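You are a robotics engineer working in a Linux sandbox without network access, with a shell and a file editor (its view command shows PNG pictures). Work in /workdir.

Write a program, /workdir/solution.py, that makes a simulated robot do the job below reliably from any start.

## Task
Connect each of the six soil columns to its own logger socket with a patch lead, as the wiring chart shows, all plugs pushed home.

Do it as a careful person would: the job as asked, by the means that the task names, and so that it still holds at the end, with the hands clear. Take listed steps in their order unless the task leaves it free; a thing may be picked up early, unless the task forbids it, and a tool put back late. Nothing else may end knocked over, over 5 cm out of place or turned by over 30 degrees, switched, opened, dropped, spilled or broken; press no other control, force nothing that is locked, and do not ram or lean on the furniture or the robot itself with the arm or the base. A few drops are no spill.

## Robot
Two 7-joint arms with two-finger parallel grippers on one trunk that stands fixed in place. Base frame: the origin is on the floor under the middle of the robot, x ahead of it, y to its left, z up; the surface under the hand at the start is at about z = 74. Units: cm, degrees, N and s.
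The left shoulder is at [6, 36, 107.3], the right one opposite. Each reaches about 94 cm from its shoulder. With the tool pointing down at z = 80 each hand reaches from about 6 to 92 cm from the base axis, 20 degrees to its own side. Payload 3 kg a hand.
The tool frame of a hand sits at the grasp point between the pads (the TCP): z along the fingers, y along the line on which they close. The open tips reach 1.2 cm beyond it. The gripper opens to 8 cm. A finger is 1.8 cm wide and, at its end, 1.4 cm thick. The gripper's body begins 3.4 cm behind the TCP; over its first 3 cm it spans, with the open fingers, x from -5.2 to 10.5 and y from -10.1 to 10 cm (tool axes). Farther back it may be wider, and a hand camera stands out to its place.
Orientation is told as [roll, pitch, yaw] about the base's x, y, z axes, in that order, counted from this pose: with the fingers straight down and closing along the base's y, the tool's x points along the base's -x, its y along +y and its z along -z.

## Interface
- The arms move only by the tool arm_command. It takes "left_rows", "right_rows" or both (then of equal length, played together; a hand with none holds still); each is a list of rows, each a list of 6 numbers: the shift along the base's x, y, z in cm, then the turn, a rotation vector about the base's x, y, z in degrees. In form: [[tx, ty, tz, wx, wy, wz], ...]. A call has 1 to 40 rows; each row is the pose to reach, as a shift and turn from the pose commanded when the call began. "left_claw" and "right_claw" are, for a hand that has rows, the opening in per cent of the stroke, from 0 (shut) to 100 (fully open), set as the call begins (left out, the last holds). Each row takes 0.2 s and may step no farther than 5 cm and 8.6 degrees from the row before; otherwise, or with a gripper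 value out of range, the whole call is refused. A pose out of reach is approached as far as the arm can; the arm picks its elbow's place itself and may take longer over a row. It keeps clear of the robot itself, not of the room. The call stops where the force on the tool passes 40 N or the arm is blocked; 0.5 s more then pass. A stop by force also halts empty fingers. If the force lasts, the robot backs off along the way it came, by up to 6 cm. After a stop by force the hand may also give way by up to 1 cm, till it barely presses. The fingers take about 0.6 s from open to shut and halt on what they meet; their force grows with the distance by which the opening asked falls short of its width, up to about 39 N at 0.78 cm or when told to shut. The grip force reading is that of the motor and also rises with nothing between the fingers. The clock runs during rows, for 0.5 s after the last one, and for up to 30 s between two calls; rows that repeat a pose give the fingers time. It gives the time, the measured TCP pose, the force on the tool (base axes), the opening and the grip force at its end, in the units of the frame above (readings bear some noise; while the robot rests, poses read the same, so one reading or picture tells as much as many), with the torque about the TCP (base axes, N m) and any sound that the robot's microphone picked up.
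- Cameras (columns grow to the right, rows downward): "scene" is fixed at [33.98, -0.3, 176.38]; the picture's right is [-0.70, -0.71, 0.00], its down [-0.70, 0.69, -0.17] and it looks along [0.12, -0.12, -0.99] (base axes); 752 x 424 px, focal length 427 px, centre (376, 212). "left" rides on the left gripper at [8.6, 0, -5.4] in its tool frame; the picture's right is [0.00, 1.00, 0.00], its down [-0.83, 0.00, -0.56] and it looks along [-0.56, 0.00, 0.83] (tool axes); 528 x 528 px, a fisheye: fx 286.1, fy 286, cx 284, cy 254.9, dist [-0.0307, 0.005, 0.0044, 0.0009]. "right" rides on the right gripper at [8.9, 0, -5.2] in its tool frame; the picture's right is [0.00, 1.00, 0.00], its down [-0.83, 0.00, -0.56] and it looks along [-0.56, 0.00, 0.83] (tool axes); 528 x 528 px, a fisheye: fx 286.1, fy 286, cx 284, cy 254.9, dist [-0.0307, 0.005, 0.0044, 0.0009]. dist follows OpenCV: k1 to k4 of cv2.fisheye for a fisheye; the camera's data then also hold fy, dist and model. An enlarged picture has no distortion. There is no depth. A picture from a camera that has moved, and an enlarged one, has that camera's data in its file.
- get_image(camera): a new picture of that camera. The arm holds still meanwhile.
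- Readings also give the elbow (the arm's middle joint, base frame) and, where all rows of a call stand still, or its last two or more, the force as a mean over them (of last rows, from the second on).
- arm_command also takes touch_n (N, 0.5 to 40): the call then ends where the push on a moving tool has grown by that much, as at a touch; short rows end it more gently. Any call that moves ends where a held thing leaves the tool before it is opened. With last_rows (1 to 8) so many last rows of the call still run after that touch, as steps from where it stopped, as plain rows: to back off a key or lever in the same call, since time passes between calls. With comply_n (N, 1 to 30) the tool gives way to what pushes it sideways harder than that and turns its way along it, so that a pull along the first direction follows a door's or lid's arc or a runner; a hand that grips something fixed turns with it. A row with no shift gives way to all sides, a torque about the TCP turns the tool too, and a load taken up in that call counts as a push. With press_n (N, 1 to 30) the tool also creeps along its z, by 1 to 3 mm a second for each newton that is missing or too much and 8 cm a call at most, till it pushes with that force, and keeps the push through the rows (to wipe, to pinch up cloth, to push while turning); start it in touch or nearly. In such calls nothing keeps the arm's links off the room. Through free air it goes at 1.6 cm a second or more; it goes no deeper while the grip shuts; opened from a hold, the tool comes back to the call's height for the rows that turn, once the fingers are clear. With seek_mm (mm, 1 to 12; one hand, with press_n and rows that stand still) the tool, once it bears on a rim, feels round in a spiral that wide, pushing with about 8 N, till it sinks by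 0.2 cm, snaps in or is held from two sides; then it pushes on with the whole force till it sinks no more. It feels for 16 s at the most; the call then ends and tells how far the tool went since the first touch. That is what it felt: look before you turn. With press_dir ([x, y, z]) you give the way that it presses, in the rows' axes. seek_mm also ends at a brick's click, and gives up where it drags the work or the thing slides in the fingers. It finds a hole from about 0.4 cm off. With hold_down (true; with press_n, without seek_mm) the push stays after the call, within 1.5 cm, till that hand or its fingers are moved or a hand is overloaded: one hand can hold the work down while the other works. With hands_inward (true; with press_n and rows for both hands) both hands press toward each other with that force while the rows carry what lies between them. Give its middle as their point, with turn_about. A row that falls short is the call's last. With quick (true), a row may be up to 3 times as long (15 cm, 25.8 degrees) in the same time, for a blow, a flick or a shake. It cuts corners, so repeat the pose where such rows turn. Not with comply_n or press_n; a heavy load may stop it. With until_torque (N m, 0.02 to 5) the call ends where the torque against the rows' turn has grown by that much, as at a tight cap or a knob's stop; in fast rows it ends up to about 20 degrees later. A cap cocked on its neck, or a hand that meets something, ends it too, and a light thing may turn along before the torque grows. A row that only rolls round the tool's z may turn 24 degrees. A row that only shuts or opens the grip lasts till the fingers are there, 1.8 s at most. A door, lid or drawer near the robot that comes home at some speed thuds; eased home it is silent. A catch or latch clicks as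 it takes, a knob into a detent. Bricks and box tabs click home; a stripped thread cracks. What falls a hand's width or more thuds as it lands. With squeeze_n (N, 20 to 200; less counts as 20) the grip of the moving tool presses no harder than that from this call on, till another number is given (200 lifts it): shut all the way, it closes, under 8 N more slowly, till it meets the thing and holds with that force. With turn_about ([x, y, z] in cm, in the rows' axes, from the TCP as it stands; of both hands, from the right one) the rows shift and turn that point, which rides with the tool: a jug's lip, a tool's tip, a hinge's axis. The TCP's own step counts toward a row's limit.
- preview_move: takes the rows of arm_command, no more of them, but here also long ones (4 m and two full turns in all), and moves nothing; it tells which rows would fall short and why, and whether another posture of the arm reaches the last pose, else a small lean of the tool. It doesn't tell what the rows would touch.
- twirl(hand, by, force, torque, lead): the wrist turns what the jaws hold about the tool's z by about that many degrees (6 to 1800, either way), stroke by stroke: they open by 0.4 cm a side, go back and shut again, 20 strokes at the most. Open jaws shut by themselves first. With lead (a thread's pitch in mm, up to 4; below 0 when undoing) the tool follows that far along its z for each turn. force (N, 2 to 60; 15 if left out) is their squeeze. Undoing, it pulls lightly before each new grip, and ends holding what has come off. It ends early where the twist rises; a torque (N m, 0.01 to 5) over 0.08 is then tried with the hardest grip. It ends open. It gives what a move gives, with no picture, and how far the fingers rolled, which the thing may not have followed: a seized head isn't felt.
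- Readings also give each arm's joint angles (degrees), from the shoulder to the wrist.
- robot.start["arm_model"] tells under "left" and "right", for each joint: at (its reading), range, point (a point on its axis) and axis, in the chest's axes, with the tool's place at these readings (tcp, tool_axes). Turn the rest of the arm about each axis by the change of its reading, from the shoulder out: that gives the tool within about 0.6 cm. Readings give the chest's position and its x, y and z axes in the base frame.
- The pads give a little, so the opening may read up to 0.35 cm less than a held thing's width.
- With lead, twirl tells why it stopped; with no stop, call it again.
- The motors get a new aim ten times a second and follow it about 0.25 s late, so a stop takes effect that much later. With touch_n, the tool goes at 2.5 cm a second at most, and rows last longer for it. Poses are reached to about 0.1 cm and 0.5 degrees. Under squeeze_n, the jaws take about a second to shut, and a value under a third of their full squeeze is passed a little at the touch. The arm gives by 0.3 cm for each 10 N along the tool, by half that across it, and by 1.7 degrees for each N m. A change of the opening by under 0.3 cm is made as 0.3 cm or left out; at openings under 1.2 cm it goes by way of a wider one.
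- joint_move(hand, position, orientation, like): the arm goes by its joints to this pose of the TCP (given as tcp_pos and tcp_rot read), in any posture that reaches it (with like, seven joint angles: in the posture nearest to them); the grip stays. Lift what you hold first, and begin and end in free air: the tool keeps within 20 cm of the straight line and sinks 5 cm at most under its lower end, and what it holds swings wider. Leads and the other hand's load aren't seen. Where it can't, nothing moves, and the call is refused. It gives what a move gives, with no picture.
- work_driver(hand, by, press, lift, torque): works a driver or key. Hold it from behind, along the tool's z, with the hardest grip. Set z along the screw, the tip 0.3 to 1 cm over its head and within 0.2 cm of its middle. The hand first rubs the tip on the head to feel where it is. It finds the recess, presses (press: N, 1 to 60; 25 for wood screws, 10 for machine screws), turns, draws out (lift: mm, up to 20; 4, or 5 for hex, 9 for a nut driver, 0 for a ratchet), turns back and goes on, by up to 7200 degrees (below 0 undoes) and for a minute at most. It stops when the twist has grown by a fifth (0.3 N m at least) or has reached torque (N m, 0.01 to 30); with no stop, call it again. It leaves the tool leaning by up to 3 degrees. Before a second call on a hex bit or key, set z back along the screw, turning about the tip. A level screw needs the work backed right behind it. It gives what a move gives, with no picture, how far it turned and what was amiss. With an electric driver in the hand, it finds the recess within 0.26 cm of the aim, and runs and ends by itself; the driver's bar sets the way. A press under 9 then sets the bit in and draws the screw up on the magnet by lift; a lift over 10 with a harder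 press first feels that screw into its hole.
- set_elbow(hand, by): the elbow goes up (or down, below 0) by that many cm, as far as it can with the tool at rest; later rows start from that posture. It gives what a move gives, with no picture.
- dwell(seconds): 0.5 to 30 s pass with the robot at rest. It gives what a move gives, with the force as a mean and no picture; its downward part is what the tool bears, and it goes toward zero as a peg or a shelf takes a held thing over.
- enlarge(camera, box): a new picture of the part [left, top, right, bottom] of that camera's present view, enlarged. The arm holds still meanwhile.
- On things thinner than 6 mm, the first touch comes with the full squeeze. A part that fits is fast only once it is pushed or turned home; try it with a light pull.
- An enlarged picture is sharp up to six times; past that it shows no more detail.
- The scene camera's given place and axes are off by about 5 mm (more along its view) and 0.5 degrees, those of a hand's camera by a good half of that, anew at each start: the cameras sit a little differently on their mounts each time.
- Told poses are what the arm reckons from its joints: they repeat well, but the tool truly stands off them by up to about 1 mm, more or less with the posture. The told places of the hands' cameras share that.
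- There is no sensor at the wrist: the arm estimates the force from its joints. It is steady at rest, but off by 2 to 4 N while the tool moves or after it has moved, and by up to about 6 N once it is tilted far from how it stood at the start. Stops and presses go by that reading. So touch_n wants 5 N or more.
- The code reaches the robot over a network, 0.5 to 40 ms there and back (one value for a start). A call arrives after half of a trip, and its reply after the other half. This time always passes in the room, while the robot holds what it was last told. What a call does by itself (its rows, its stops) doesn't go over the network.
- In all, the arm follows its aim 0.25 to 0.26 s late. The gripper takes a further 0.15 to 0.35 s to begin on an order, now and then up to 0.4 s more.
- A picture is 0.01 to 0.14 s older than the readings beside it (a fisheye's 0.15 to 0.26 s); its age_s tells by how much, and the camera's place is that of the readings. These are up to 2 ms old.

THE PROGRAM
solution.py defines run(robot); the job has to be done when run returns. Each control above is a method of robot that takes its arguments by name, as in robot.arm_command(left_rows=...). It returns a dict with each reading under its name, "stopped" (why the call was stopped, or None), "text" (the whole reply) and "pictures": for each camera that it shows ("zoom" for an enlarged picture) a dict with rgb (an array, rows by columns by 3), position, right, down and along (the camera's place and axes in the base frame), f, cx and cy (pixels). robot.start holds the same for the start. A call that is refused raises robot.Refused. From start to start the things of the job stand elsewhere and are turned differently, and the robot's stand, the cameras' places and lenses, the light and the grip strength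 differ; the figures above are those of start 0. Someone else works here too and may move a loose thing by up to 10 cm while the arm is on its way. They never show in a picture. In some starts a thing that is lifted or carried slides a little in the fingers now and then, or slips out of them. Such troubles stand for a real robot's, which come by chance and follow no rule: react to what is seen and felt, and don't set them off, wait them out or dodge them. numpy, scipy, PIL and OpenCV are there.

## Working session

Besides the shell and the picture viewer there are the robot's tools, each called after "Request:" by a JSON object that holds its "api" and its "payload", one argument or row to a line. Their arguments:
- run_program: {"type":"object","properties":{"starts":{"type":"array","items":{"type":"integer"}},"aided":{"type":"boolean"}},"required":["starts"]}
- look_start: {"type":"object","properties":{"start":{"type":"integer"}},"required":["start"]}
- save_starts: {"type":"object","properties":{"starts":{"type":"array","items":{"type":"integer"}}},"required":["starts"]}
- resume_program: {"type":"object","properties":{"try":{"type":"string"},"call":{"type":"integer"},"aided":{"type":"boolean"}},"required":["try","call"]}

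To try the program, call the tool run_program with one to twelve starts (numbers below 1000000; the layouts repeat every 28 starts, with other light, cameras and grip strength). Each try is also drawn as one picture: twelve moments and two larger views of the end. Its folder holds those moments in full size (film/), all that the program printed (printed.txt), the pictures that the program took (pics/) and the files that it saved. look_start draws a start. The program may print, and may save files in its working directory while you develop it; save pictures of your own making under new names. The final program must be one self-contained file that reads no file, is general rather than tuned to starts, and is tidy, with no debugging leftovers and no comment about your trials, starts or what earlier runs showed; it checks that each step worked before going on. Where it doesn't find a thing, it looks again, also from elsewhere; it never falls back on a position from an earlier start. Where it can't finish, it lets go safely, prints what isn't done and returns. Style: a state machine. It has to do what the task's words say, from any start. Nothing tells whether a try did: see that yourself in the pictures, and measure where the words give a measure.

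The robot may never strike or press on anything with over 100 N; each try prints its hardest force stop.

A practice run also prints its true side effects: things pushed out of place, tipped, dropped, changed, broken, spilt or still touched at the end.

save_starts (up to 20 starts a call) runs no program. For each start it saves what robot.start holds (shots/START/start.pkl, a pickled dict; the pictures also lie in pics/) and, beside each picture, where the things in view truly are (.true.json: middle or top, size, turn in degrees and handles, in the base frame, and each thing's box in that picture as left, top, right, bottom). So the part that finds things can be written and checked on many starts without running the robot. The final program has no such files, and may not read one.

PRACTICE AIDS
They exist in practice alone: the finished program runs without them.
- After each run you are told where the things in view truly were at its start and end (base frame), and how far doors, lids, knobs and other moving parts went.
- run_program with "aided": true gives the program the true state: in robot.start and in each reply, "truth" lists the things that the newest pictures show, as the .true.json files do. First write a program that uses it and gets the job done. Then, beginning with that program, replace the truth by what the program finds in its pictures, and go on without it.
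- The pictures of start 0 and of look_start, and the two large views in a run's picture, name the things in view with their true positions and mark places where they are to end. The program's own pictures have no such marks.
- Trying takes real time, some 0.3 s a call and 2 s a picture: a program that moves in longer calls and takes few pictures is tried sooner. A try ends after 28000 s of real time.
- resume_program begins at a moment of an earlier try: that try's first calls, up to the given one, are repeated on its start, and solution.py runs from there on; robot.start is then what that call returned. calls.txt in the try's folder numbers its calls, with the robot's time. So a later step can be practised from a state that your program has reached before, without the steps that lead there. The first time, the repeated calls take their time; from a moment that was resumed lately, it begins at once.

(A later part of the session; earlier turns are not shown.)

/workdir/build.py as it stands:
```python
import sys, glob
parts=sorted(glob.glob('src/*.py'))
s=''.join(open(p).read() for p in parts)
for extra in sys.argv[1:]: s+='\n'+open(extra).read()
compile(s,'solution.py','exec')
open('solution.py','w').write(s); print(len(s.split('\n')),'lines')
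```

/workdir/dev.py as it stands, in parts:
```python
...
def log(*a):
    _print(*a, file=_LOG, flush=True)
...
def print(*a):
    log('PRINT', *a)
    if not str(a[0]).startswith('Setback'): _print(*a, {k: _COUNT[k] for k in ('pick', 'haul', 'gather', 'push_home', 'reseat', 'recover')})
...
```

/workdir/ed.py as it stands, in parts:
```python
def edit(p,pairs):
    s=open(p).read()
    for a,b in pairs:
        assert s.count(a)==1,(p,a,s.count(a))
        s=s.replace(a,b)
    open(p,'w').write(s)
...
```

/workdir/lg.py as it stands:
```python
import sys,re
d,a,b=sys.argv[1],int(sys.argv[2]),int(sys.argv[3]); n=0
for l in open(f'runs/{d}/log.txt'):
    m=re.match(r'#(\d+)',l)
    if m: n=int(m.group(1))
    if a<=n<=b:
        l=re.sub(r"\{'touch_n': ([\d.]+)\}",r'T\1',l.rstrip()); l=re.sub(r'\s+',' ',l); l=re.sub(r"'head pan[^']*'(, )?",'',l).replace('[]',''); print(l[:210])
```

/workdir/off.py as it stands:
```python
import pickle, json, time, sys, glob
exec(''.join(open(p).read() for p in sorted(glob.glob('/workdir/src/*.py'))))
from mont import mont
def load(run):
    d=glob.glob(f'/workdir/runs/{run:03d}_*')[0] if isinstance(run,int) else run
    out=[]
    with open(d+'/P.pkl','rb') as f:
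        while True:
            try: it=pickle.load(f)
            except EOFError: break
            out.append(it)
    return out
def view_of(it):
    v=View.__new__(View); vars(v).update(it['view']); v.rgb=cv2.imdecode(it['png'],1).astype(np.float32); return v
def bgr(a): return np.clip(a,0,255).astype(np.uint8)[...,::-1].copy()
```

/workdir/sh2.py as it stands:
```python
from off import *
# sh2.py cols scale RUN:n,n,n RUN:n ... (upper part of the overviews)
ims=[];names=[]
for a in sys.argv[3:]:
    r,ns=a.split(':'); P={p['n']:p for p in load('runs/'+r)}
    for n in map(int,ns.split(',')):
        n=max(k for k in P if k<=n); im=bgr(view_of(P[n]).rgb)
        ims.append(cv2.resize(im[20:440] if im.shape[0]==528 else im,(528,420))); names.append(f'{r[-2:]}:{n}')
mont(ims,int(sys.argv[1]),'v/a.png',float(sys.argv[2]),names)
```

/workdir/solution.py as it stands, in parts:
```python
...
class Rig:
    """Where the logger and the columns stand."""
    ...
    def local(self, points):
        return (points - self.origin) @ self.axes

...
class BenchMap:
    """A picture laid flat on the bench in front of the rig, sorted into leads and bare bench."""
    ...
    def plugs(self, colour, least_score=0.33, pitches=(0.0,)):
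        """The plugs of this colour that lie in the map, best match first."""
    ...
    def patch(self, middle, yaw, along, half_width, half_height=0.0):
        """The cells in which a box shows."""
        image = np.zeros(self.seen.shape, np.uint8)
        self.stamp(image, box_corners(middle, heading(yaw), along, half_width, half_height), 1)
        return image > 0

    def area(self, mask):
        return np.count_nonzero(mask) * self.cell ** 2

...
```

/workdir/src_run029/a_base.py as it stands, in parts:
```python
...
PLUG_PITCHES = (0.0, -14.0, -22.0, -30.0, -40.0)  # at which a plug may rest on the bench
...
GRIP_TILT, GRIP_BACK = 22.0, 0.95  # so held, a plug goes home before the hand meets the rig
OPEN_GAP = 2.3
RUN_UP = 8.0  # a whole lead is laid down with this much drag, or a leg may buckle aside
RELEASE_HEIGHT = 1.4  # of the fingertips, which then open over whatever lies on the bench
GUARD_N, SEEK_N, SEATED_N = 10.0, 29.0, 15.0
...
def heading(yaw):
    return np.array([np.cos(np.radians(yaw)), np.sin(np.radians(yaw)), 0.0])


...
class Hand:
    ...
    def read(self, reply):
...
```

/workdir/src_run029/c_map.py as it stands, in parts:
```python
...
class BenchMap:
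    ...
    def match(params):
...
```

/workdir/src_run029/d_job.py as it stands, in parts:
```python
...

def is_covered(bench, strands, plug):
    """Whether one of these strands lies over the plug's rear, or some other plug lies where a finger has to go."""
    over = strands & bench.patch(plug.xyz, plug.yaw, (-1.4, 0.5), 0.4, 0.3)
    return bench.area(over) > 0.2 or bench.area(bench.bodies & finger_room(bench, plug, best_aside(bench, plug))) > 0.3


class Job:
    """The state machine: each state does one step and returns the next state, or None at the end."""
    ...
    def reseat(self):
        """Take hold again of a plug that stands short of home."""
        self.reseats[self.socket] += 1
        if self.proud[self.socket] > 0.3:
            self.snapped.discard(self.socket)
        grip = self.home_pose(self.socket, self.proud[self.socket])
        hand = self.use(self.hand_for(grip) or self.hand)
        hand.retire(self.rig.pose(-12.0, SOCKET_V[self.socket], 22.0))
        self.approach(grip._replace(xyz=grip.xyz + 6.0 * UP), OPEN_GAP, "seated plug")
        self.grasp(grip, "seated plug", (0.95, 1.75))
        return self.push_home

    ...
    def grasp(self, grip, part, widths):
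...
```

```bash
cd /workdir && python3 sh2.py 4 0.6 029_start135:284,290,314,355 029_start163:314,319,382 029_start139:329,333 029_start144:284,288 029_start146:279,300,323,375,394
```

```text
(no output)
```

View /workdir/v/a.png

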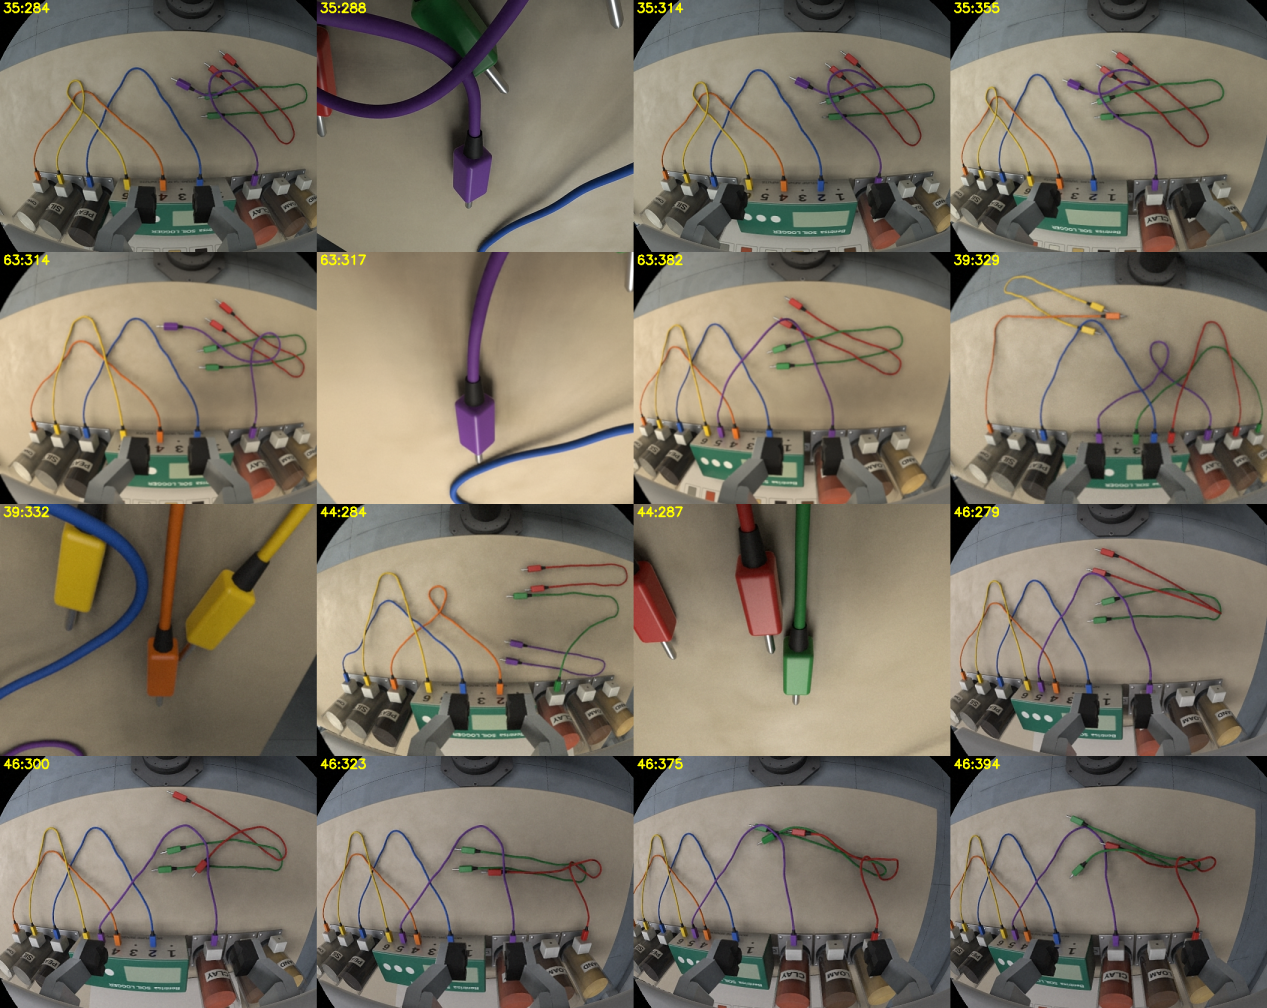

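```bash
cd /workdir && cat runs/0{18,19,20,21,26,27,28,29}_start*/log.txt | grep '^!! SETBACK' | sed -E 's/(red|orange|yellow|green|blue|purple|left|right)/X/; s/\[.*\]//; s/to (0\.[0-9]+) cm/to <1/; s/to (1\.[3-6][0-9]*) cm/to 1.3-1.7/; s/to ([12]\.[0-9]+) cm/to other/' | sort | uniq -c | sort -rn; cat > t46.py <<'E'
import glob,re
out=[]
for d in sorted(glob.glob('runs/0*_start*')):
    k=int(d[5:8])
    if k<18 or 22<=k<=25: continue
    n=None
    for l in open(d+'/log.txt'):
        m=re.match(r'#(\d+) pic . close_map<pick',l)
        if m: n=m.group(1)
        m=re.match(r'!! SETBACK the fingers closed to (1\.[3-7]\d*) cm, not on the \w+ plug ',l)
        if m: out.append(f'{d[5:]}:{n}'); print(d[5:],n,m.group(1),end='; ')
open('o46.txt','w').write(' '.join(out))
E
python3 t46.py; python3 sh2.py 7 0.34 $(cat o46.txt)
```

```text
     47 !! SETBACK there is no place to take the X cable
     24 !! SETBACK the fingers met something on the way down
     24 !! SETBACK the X hand did not get to 
     10 !! SETBACK the fingers closed to 1.3-1.7, not on the X plug alone
      9 !! SETBACK the X plug has turned in the fingers
      6 !! SETBACK the fingers closed to <1, not on the X plug alone
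      5 !! SETBACK the fingers closed to <1, not on the X cable alone
      1 !! SETBACK there is no room for the hand at the X plug
      1 !! SETBACK the X plug does not sit in the fingers
      1 !! SETBACK the X cable is out of the right hand's reach
      1 !! SETBACK the X cable is no longer where it was seen
020_start91 274 1.48; 020_start91 326 1.45; 029_start135 288 1.47; 029_start135 303 1.56; 029_start135 538 1.54; 029_start139 332 1.4; 029_start139 345 1.42; 029_start144 287 1.41; 029_start163 317 1.55; 029_start163 331 1.58; 
```

View /workdir/v/a.png

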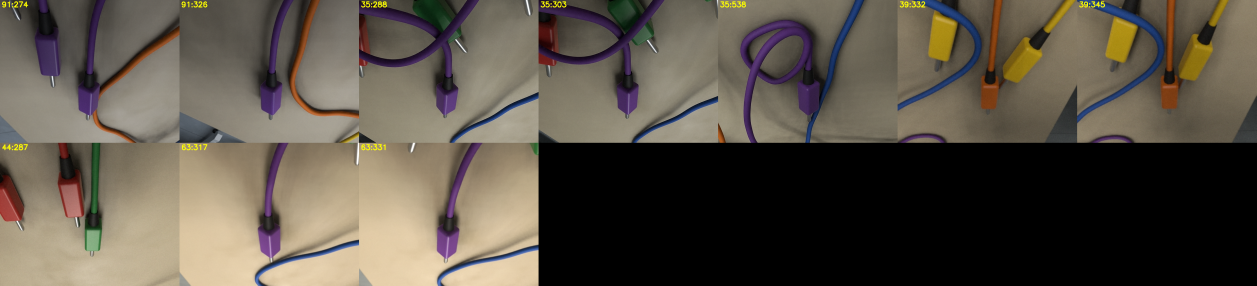

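```bash
cd /workdir && cat x1.py; python3 lg.py 029_start163 312 322; sed -n 312,316p runs/029_start163/calls.txt | cut -c1-150; sed -n 283,286p runs/029_start135/calls.txt | cut -c1-150; grep -n "def pick" -A 26 src/d_job.py
```

```text
import sys
code=open('src/a_base.py').read()+'''
def run(robot):
    hand = Hand(robot, "left")
    P = lambda x, y, z, yaw=hand.yaw: Pose(np.array([x, y, z], float), yaw, 0.0)
    %s
    robot.enlarge(camera="scene", box=[150, 60, 510, 380])
''' % sys.argv[1].replace(';','\n   ')
open('solution.py','w').write(code)
#312 t879 l retire<park<use n21 -> [ 40.06 50.02 108.02] y0.3 t0.3 F [ 0.3 -0.9 -0.1] gap 7.99
#313 t883 r retire<overview<survey n16 -> [ 63.04 -12.1 99.98] y0.0 t-15.0 F [-1.1 -1.9 0.5] gap 2.31
#314 pic r overview<survey
 loose_plugs (([54.97, -11.92, 74.6], -93.00, 0.85, 0.00))
 is_covered False
== pick purple socket 4 plug ([-22.1, 0.2, 0.6], -93.00, 0.85)
#315 t888 r pick n17 gap>2.3 -> [ 55.05 -10.96 92.06] y-92.8 t21.7 F [-1.8 -2.2 2.1] gap 2.31
#316 t893 r pick n5 T10.0 gap>2.3 -> [ 55.02 -11.01 82.56] y-93.3 t22.3 F [-0.4 -1.8 1.9] gap 2.31
#317 pic r close_map<pick
 loose_plugs (([55.07, -12.37, 74.6], -92.00, 0.77, 0.00))
#318 t896 r grasp<pick n4 T10.0 -> [ 55.14 -11.42 78.52] y-92.2 t21.9 F [-1.3 -2.5 2. ] gap 2.31
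#319 t898 r grasp<pick n8 T7.0 -> [ 55.12 -11.43 76.05] y-91.7 t22.0 F [-1.9 -1.8 -1.3] gap 2.31
#320 t900 r grasp<pick n7 T7.0 -> [ 55.11 -11.43 75.53] y-91.7 t22.0 F [-1.7 -2.7 3.7] gap 2.31
#321 t902 r set_gap<grasp<pick n6 gap>0.0 -> [ 55.11 -11.43 75.53] y-92.2 t21.9 F [-3.2 -2.3 2.3] gap 1.55
!! SETBACK the fingers closed to 1.55 cm, not on the purple plug alone
PRINT Setback: the fingers closed to 1.55 cm, not on the purple plug alone
== recover purple socket 4 plug ([-22.1, 0.2, 0.6], -93.00, 0.85)
#322 t904 r hover<let_go<recover n3 T10.0 -> [ 55.05 -11.44 76.84] y-92.2 t21.9 F [-0.2 -1.7 -0.4] gap 1.55
312 878.9 s arm_command
313 882.6 s arm_command
314 882.6 s get_image
315 887.9 s arm_command
316 892.6 s arm_command
283 805.8 s arm_command
284 805.8 s get_image
285 811.1 s arm_command
286 815.1 s arm_command
233:    def pick(self):
234-        plug = self.plug
235-        hand = self.use(self.hand_for(grip_pose(plug), self.home_pose(self.socket)))
236-        self.misses[hand] += 1
237-        for _ in range(3):
238-            above = Pose(plug.xyz + 8.0 * UP - GRIP_BACK * heading(plug.yaw), plug.yaw, GRIP_TILT)
239-            self.approach(hand.unwound(above), OPEN_GAP, "plug")
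240-            bench = self.close_map(plug.xyz, 5.0)
241-            found = [other for other in self.loose_plugs(bench, pitches=PLUG_PITCHES)
242-                     if np.linalg.norm(other.xyz - plug.xyz) < 2.5]
243-            if not found or found[0].score < 0.45:
244-                raise Setback(f"the {self.colour} plug is no longer where it was seen")
245-            turned, plug = abs(wrap(found[0].yaw - plug.yaw)), found[0]
246-            if turned < 20.0:
247-                break
248-        aside = best_aside(bench, plug)
249-        grip = grip_pose(plug, 0.48 if bench.area(bench.coloured & finger_room(bench, plug, aside)) > 0.1 else 0.15)
250-        self.grasp(Pose(grip.xyz + aside * heading(plug.yaw + 90.0), hand.yaw + wrap(plug.yaw - hand.yaw), grip.tilt),
251-                   "plug", (0.95, 1.3))
252-        self.draw_out(plug.yaw, GRIP_BACK)
253-        hand.hover(4.5)
254-        if snagged_finger(hand, held=self.colour):
255-            raise Setback(f"another lead has come up with the {self.colour} plug")
256-        return self.carry
257-
258-    def carry(self):
259-        hand, rig, goal = self.hand, self.rig, SOCKET_V[self.socket]
```

```bash
cd /workdir && cat > e11.py <<'E'
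from ed import edit
edit('src/d_job.py', [
("""def is_covered(""",'''def lies_alone(bench, plug):
    """Whether nothing else can get between the fingers with this plug, not even the pin of another."""
    around = bench.patch(plug.xyz, plug.yaw, (-3.2, 1.8), 2.6) & ~bench.patch(plug.xyz, plug.yaw, (-4.0, 1.8), 1.0, 0.8)
    return bench.area(around & bench.coloured) < 0.1


def is_covered('''),
("""                   "plug", (0.95, 1.3))
""","""                   "plug", ANY_PLUG_GAPS if lies_alone(bench, plug) else FLAT_PLUG_GAPS)
"""),
("""        self.grasp(grip, "seated plug", (0.95, 1.75))
""","""        self.grasp(grip, "seated plug", ANY_PLUG_GAPS)
"""),
])
edit('src/a_base.py', [
("""OPEN_GAP = 2.3
""","""OPEN_GAP = 2.3
FLAT_PLUG_GAPS, ANY_PLUG_GAPS = (0.95, 1.3), (0.95, 1.75)  # shut on a plug's faces, or maybe across its edges
"""),
])
E
python3 e11.py; cat > t47.py <<'E'
from off import *
for a in open('o46.txt').read().split():
    r,n=a.split(':'); p={q['n']:q for q in load('runs/'+r)}[int(n)]
    v=view_of(p); rig=Rig(*p['note']['rig']); u,w,_=rig.local(p['xyz']+GRIP_BACK*heading(p['yaw']))
    b=BenchMap(v,rig,p['note']['white'][p['hand']],(u-5,u+5),(w-5,w+5),0.05)
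    pl=min(b.plugs(p['note']['colour'],pitches=PLUG_PITCHES),key=lambda x:np.linalg.norm((x.xyz-p['xyz'])[:2]))
    print(a,lies_alone(b,pl),round(pl.pitch))
E
python3 t47.py
cat > x2.py <<'E'
# x2.py RUN N : solution.py that resumes the job at survey picture N for the present lead only
from off import *
import subprocess
P=load('runs/'+sys.argv[1]); p={q['n']:q for q in P}[int(sys.argv[2])]; nt=p['note']
mount={q['hand']:q['mount'].tolist() for q in P if q['n']<=p['n']}
subprocess.run(['python3','build.py','dev.py'])
c=nt['colour']; col=[i for i,x in nt['plugged'].items() if x==c]+[nt['socket']]
open('solution.py','a').write(f'''
def run(robot):
    pics = robot.start["pictures"]
    job = Job(robot)
    job.rig = Rig({list(map(float,nt['rig'][0]))}, {float(nt['rig'][1])})
    white, mount = { {k:x.tolist() for k,x in nt['white'].items()} }, {mount}
    for hand in job.hands:
        pic = robot.get_image(camera=hand.name)
        robot.start["pictures"][hand.name] = pic["pictures"][hand.name]
        hand.white, hand.mount_error = np.array(white[hand.name]), np.array(mount[hand.name])
    job.hand = job.hands[{int(p['hand']=='right')}]
    job.plugged = {nt['plugged']}
    job.wiring = {{{c!r}: {tuple(col)}}}
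    job.last_seen = {{{c!r}: {float(Rig(*nt['rig']).local(p['xyz'])[1])}}}
    job.calibrate = job.choose_lead
    job.check_all = lambda: None
    job.run()
''')
E
python3 x2.py 029_start163 314; tail -18 solution.py | cut -c1-200
```

```text
020_start91:274 False 0
020_start91:326 False 0
029_start135:288 True 0
029_start135:303 True 0
029_start135:538 False 0
029_start139:332 False 0
029_start139:345 False 0
029_start144:287 False 0
029_start163:317 True 0
029_start163:331 True 0
1608 lines
Job.choose_lead = _choose

def run(robot):
    pics = robot.start["pictures"]
    job = Job(robot)
    job.rig = Rig([77.06777153924253, -12.112010654078011, 74.0], 0.03184242379114566)
    white, mount = {'left': [182.3125, 161.48046875, 131.634765625], 'right': [183.6923828125, 163.234375, 130.88134765625]}, {'left': [-0.030463247061325225, -0.004877403714835407, -0.068351940524635
    for hand in job.hands:
        pic = robot.get_image(camera=hand.name)
        robot.start["pictures"][hand.name] = pic["pictures"][hand.name]
        hand.white, hand.mount_error = np.array(white[hand.name]), np.array(mount[hand.name])
    job.hand = job.hands[1]
    job.plugged = {9: 'blue', 1: 'blue', 11: 'orange', 3: 'orange', 10: 'yellow', 5: 'yellow', 8: 'purple'}
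    job.wiring = {'purple': (8, 4)}
    job.last_seen = {'purple': 0.01980665791505545}
    job.calibrate = job.choose_lead
    job.check_all = lambda: None
    job.run()
```

Request:
{"api": "resume_program", "payload": {
  "try": "029_start163",
  "call": 314
}}

```text
start 163: the program ran to its end; ended at 942 s after 26 calls; force stops 0; side effects: none; picture: runs/030_start163/film.png
truly, at the start (base frame, cm): red patch lead middle [60.8, 9.1, 74.4]; red jack plug middle [50.5, -1.4, 74.6], turned 22.0 degrees; red jack plug middle [53.7, -3.8, 74.6], turned 37.0 degrees; yellow patch lead middle [51.2, -39.2, 74.3]; yellow jack plug middle [51.4, -24.4, 74.6], turned 107.0 degrees; yellow jack plug middle [55.3, -25.0, 74.6], turned 51.0 degrees; green patch lead middle [58.1, 10.1, 74.4]; green jack plug middle [58.7, -4.6, 74.6], turned -78.0 degrees; green jack plug middle [62.6, -3.9, 74.6], turned 136.0 degrees; blue patch lead middle [59.5, -25.8, 74.3]; blue jack plug middle [56.1, -11.5, 74.6], turned 86.0 degrees; blue jack plug middle [60.1, -11.1, 74.6], turned 99.0 degrees; purple patch lead middle [76.2, 16.7, 77.3]; purple jack plug middle [69.4, 5.6, 74.6], turned -106.0 degrees; purple jack plug middle [72.7, 3.4, 74.6], turned -123.0 degrees; orange patch lead middle [71.9, -38.3, 74.3]
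truly, at the end (base frame, cm): red patch lead middle [58.6, 10.7, 74.4]; red jack plug middle [50.5, -1.4, 74.6], turned -46.0 degrees; red jack plug middle [54.2, -3.3, 74.6], turned 46.0 degrees; yellow patch lead middle [61.9, -30.0, 76.1]; yellow jack plug middle [75.9, -21.3, 78.5], turned 97.0 degrees; yellow jack plug middle [75.9, -38.5, 78.5], turned -50.0 degrees; green patch lead middle [58.1, 10.1, 74.4]; green jack plug middle [59.0, -4.5, 74.6], turned -75.0 degrees; green jack plug middle [62.6, -3.9, 74.6], turned 69.0 degrees; blue patch lead middle [62.8, -18.4, 75.9]; blue jack plug middle [75.9, -6.5, 78.5], turned -57.0 degrees; blue jack plug middle [75.9, -30.0, 78.5], turned -37.0 degrees; purple patch lead middle [64.9, -4.1, 77.6]; purple jack plug middle [75.8, 6.0, 78.5], turned -104.0 degrees; purple jack plug middle [75.9, -17.5, 78.5], turned 90.0 degrees; orange patch lead middle [64.4, -30.5, 76.1]
Not connected: columns [1, 2, 3, 4, 5, 6] from the left. {'pick': 1, 'haul': 0, 'gather': 0, 'push_home': 1, 'reseat': 0, 'recover': 0}
```

```bash
cd /workdir && python3 lg.py 030_start163 7 24 | cut -c1-190; python3 x2.py 029_start135 284
```

```text
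#7 t900 r grasp<pick n7 T7.0 -> [ 55.17 -11.43 75.54] y-92.0 t22.0 F [-0.7 -2.5 2.4] gap 2.31
#8 t902 r set_gap<grasp<pick n6 gap>0.0 -> [ 55.18 -11.44 75.54] y-91.8 t21.9 F [-3. -2.2 2.2] gap 1.55
#9 t905 r hover<pick n4 T10.0 -> [ 55.16 -11.49 79.94] y-91.8 t21.9 F [-1.9 -1.4 1.1] gap 1.55
#10 pic r snagged_finger<pick
 snagged_finger 0
== carry purple socket 4 plug ([-22.1, 0.22, 0.6], -90.00, 0.83)
#11 t914 r carry n18 T10.0 -> [ 69.58 -17.62 83.5 ] y-0.2 t22.3 F [ 0.9 -1.9 2.5] gap 1.55
== insert purple socket 4 plug ([-22.1, 0.22, 0.6], -90.00, 0.83)
#12 t917 r insert n5 T10.0 -> [ 71.13 -17.69 79.57] y0.2 t22.1 F [-0.9 -2.7 1.3] gap 1.55
#13 pic r insert
 fit_plug ([0.16, 0.42, 5.03], 0.64)
#14 t919 r insert n4 T10.0 -> [ 72.57 -17.63 79.19] y0.2 t18.4 F [ 0.2 -1.6 2.5] gap 1.55
#15 t926 r insert n5 {'press_n': 29.0, 'press_dir': [0.9999998455681178, 0.000555755108362096, 0.0], 'seek_mm': 6} -> [ 75.62 -17.61 79.27] y0.1 t16.7 F [-1.5 -0.7 -1.7] gap 1.12 stopped in 
== push_home purple socket 4 plug ([-22.1, 0.22, 0.6], -90.00, 0.83)
#16 t928 r push_home n8 -> [ 75.63 -17.6 79.27] y0.1 t16.3 F [-26.5 -3.7 5.4] gap 1.12
#17 t929 r push_home n3 -> [ 75.63 -17.61 79.27] y0.1 t16.5 F [-4.8 -2. 0.4] gap 1.12
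== release purple socket 4 plug ([-22.1, 0.22, 0.6], -90.00, 0.83)
#18 t932 r set_gap<let_go<release n6 gap>2.3 -> [ 75.63 -17.61 79.27] y0.1 t16.5 F [-0.8 -1.3 0. ] gap 2.31
#19 t935 r hover<let_go<release n4 T10.0 -> [ 75.77 -17.63 86.35] y0.1 t16.5 F [-2.5 -0.8 1.6] gap 2.31
#20 pic r snagged_finger<let_go<release
 snagged_finger 0
#21 t938 r shortfall<inspect<release n8 -> [ 72.06 -17.6 92.01] y0.1 t0.2 F [-0.3 -1.4 2.3] gap 2.31
#22 pic r shortfall<inspect<release
 shortfall 0.23
#23 pic r snagged_finger<let_go<finish
 snagged_finger 0
#24 t942 r retire<park<finish n17 -> [ 40. -50.04 107.96] y0.1 t-0.1 F [-0.8 -2. 3.5] gap 2.31
PRINT Not connected: columns [1, 2, 3, 4, 5, 6] from the left.
1608 lines
```

Request:
{"api": "resume_program", "payload": {
  "try": "029_start135",
  "call": 284
}}

```text
start 135: the program ran to its end; ended at 869 s after 28 calls; force stops 1, the hardest at 40 N; side effects: none; picture: runs/031_start135/film.png
truly, at the start (base frame, cm): red patch lead middle [60.8, 9.1, 74.4]; red jack plug middle [50.5, -1.4, 74.6], turned 22.0 degrees; red jack plug middle [53.7, -3.8, 74.6], turned 37.0 degrees; yellow patch lead middle [51.2, -39.2, 74.3]; yellow jack plug middle [51.4, -24.4, 74.6], turned 107.0 degrees; yellow jack plug middle [55.3, -25.0, 74.6], turned 51.0 degrees; green patch lead middle [58.1, 10.1, 74.4]; green jack plug middle [58.7, -4.6, 74.6], turned -78.0 degrees; green jack plug middle [62.6, -3.9, 74.6], turned 136.0 degrees; blue patch lead middle [59.5, -25.8, 74.3]; blue jack plug middle [56.1, -11.5, 74.6], turned 86.0 degrees; blue jack plug middle [60.1, -11.1, 74.6], turned 99.0 degrees; purple patch lead middle [76.2, 16.7, 77.3]; purple jack plug middle [69.4, 5.6, 74.6], turned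 -106.0 degrees; purple jack plug middle [72.7, 3.4, 74.6], turned -123.0 degrees; orange patch lead middle [71.9, -38.3, 74.3]
truly, at the end (base frame, cm): red patch lead middle [61.3, 9.3, 74.4]; red jack plug middle [51.0, -0.8, 74.6], turned 37.0 degrees; red jack plug middle [53.7, -3.8, 74.6], turned 30.0 degrees; yellow patch lead middle [63.5, -30.6, 76.3]; yellow jack plug middle [75.9, -38.5, 78.5], turned 1.0 degrees; yellow jack plug middle [75.9, -21.3, 78.5], turned -19.0 degrees; green patch lead middle [58.3, 10.2, 74.4]; green jack plug middle [58.7, -4.6, 74.7], turned -79.0 degrees; green jack plug middle [62.6, -3.9, 74.6], turned 75.0 degrees; blue patch lead middle [62.9, -18.5, 75.5]; blue jack plug middle [75.9, -6.5, 78.5], turned -49.0 degrees; blue jack plug middle [75.9, -30.0, 78.5], turned 11.0 degrees; purple patch lead middle [67.8, -9.8, 78.0]; purple jack plug middle [75.9, 6.0, 78.5], turned -103.0 degrees; purple jack plug middle [75.9, -17.5, 78.5], turned -90.0 degrees; orange patch lead middle [64.6, -30.7, 75.9]
Not connected: columns [1, 2, 3, 4, 5, 6] from the left. {'pick': 1, 'haul': 0, 'gather': 0, 'push_home': 1, 'reseat': 0, 'recover': 0}
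```

```bash
cd /workdir && python3 lg.py 031_start135 8 26 | cut -c1-190 | grep -v -E "pic|snag"; python3 - <<'E'
import re,glob,numpy as np
# how far the TCP advances in a seek, and its force stops
import collections
c=collections.Counter()
for d in glob.glob('/workdir/runs/02[6-9]_start*'):
    for l in open(d+'/log.txt'):
        if 'passed its limit' in l: c[l.split()[3]]+=1
print(c)
E
```

```text
== carry purple socket 4 plug ([-20.2, 2.18, 0.6], -115.00, 0.86)
#12 t839 r carry n21 T10.0 -> [ 61.88 -13.97 85.01] y110.5 t22.0 F [-0.7 1.4 -0.9] gap 1.5 
#13 t844 r carry n18 T10.0 -> [ 69.34 -17.58 83.48] y0.0 t22.0 F [-0.3 -1.1 -1.5] gap 1.1 
== insert purple socket 4 plug ([-20.2, 2.18, 0.6], -115.00, 0.86)
#14 t847 r insert n5 T10.0 -> [ 71. -17.46 79.6 ] y0.0 t22.0 F [-0.9 -0.2 -0.6] gap 1.1 
 fit_plug ([-0.17, -0.16, -2.47], 0.57)
#16 t848 r insert n4 T10.0 -> [ 72.66 -17.54 79.62] y-0.1 t26.0 F [-1.7 -0.4 -2. ] gap 1.1 
#17 t854 r insert n5 {'press_n': 29.0, 'press_dir': [0.9999999451206705, -0.00033129843952391596, 0.0], 'seek_mm': 6} -> [ 75.36 -17.58 79.71] y-0.2 t24.1 F [-3.7 0.1 -1.2] gap 1.1 stopped i
== push_home purple socket 4 plug ([-20.2, 2.18, 0.6], -115.00, 0.86)
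#18 t856 r push_home n8 -> [ 75.37 -17.58 79.72] y-0.2 t23.8 F [-25.6 -3.3 3.2] gap 1.1 
#19 t857 r push_home n3 -> [ 75.36 -17.58 79.71] y-0.2 t24.0 F [-5.4 0.1 -1.7] gap 1.1 
== release purple socket 4 plug ([-20.2, 2.18, 0.6], -115.00, 0.86)
#20 t859 r set_gap<let_go<release n6 gap>2.3 -> [ 75.49 -17.6 79.71] y-0.2 t24.0 F [-1.6 -0.7 -1.3] gap 2.3 
#21 t862 r hover<let_go<release n4 T10.0 -> [ 75.48 -17.55 86.38] y-0.4 t24.1 F [ 0.6 0. -0.9] gap 2.3 
#23 t865 r shortfall<inspect<release n9 -> [ 71.92 -17.56 92.06] y0.1 t0.1 F [ 0.6 0.4 -2. ] gap 2.3 
 shortfall 0.08
#26 t869 r retire<park<finish n17 -> [ 39.99 -49.94 107.94] y0.1 t0.1 F [ 0.7 0. -1.3] gap 2.3 
PRINT Not connected: columns [1, 2, 3, 4, 5, 6] from the left.
Counter({'grasp<haul': 1, 'draw_out<pick': 1, 'set_gap<grasp<pick': 1})
```

```bash
cd /workdir && python3 build.py && cat src/*.py > /tmp/plain.py && python3 t43.py; wc solution.py; ls src; ls | head -100
```

```text
1526 lines
once: []
attrs set()
long []
 1525  9275 81229 solution.py
a_base.py
b_rig.py
c_map.py
d_job.py
ba0.pkl
build.py
dev.py
e1.py
e10.py
e11.py
e2.py
e3.py
e4.py
e5.py
e6.py
e7.py
e8.py
e9.py
ed.py
first.pkl
fit0.npy
fit1.npy
gcl.py
gf.py
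lay.py
lg.py
lib0.py
mont.py
mv0.py
o1
o2
o45a.txt
o45b.txt
o46.txt
off.py
pics
rig.pkl
runs
sh.py
sh2.py
shots
solution.py
src
src_old1
src_old2
src_old3
src_run018
src_run019
src_run020
src_run021
src_run026
src_run027fix
src_run028
src_run029
st.py
start0
t1.py
t10.py
t11.py
t12.py
t13.py
t14.py
t15.py
t16.py
t17.py
t18.py
t19.py
t2.py
t20.py
t21.py
t22.py
t23.py
t24.py
t25.py
t26.py
t27.py
t28.py
t29.py
t3.py
t30.py
t31.py
t32.py
t33.py
t34.py
t35.py
t36.py
t37.py
t38.py
t39.py
t4.py
t40.py
t41.py
t42.py
t43.py
t44.py
t45.py
t46.py
t47.py
t5.py
t6.py
t7.py
t8.py
t9.py
v
```

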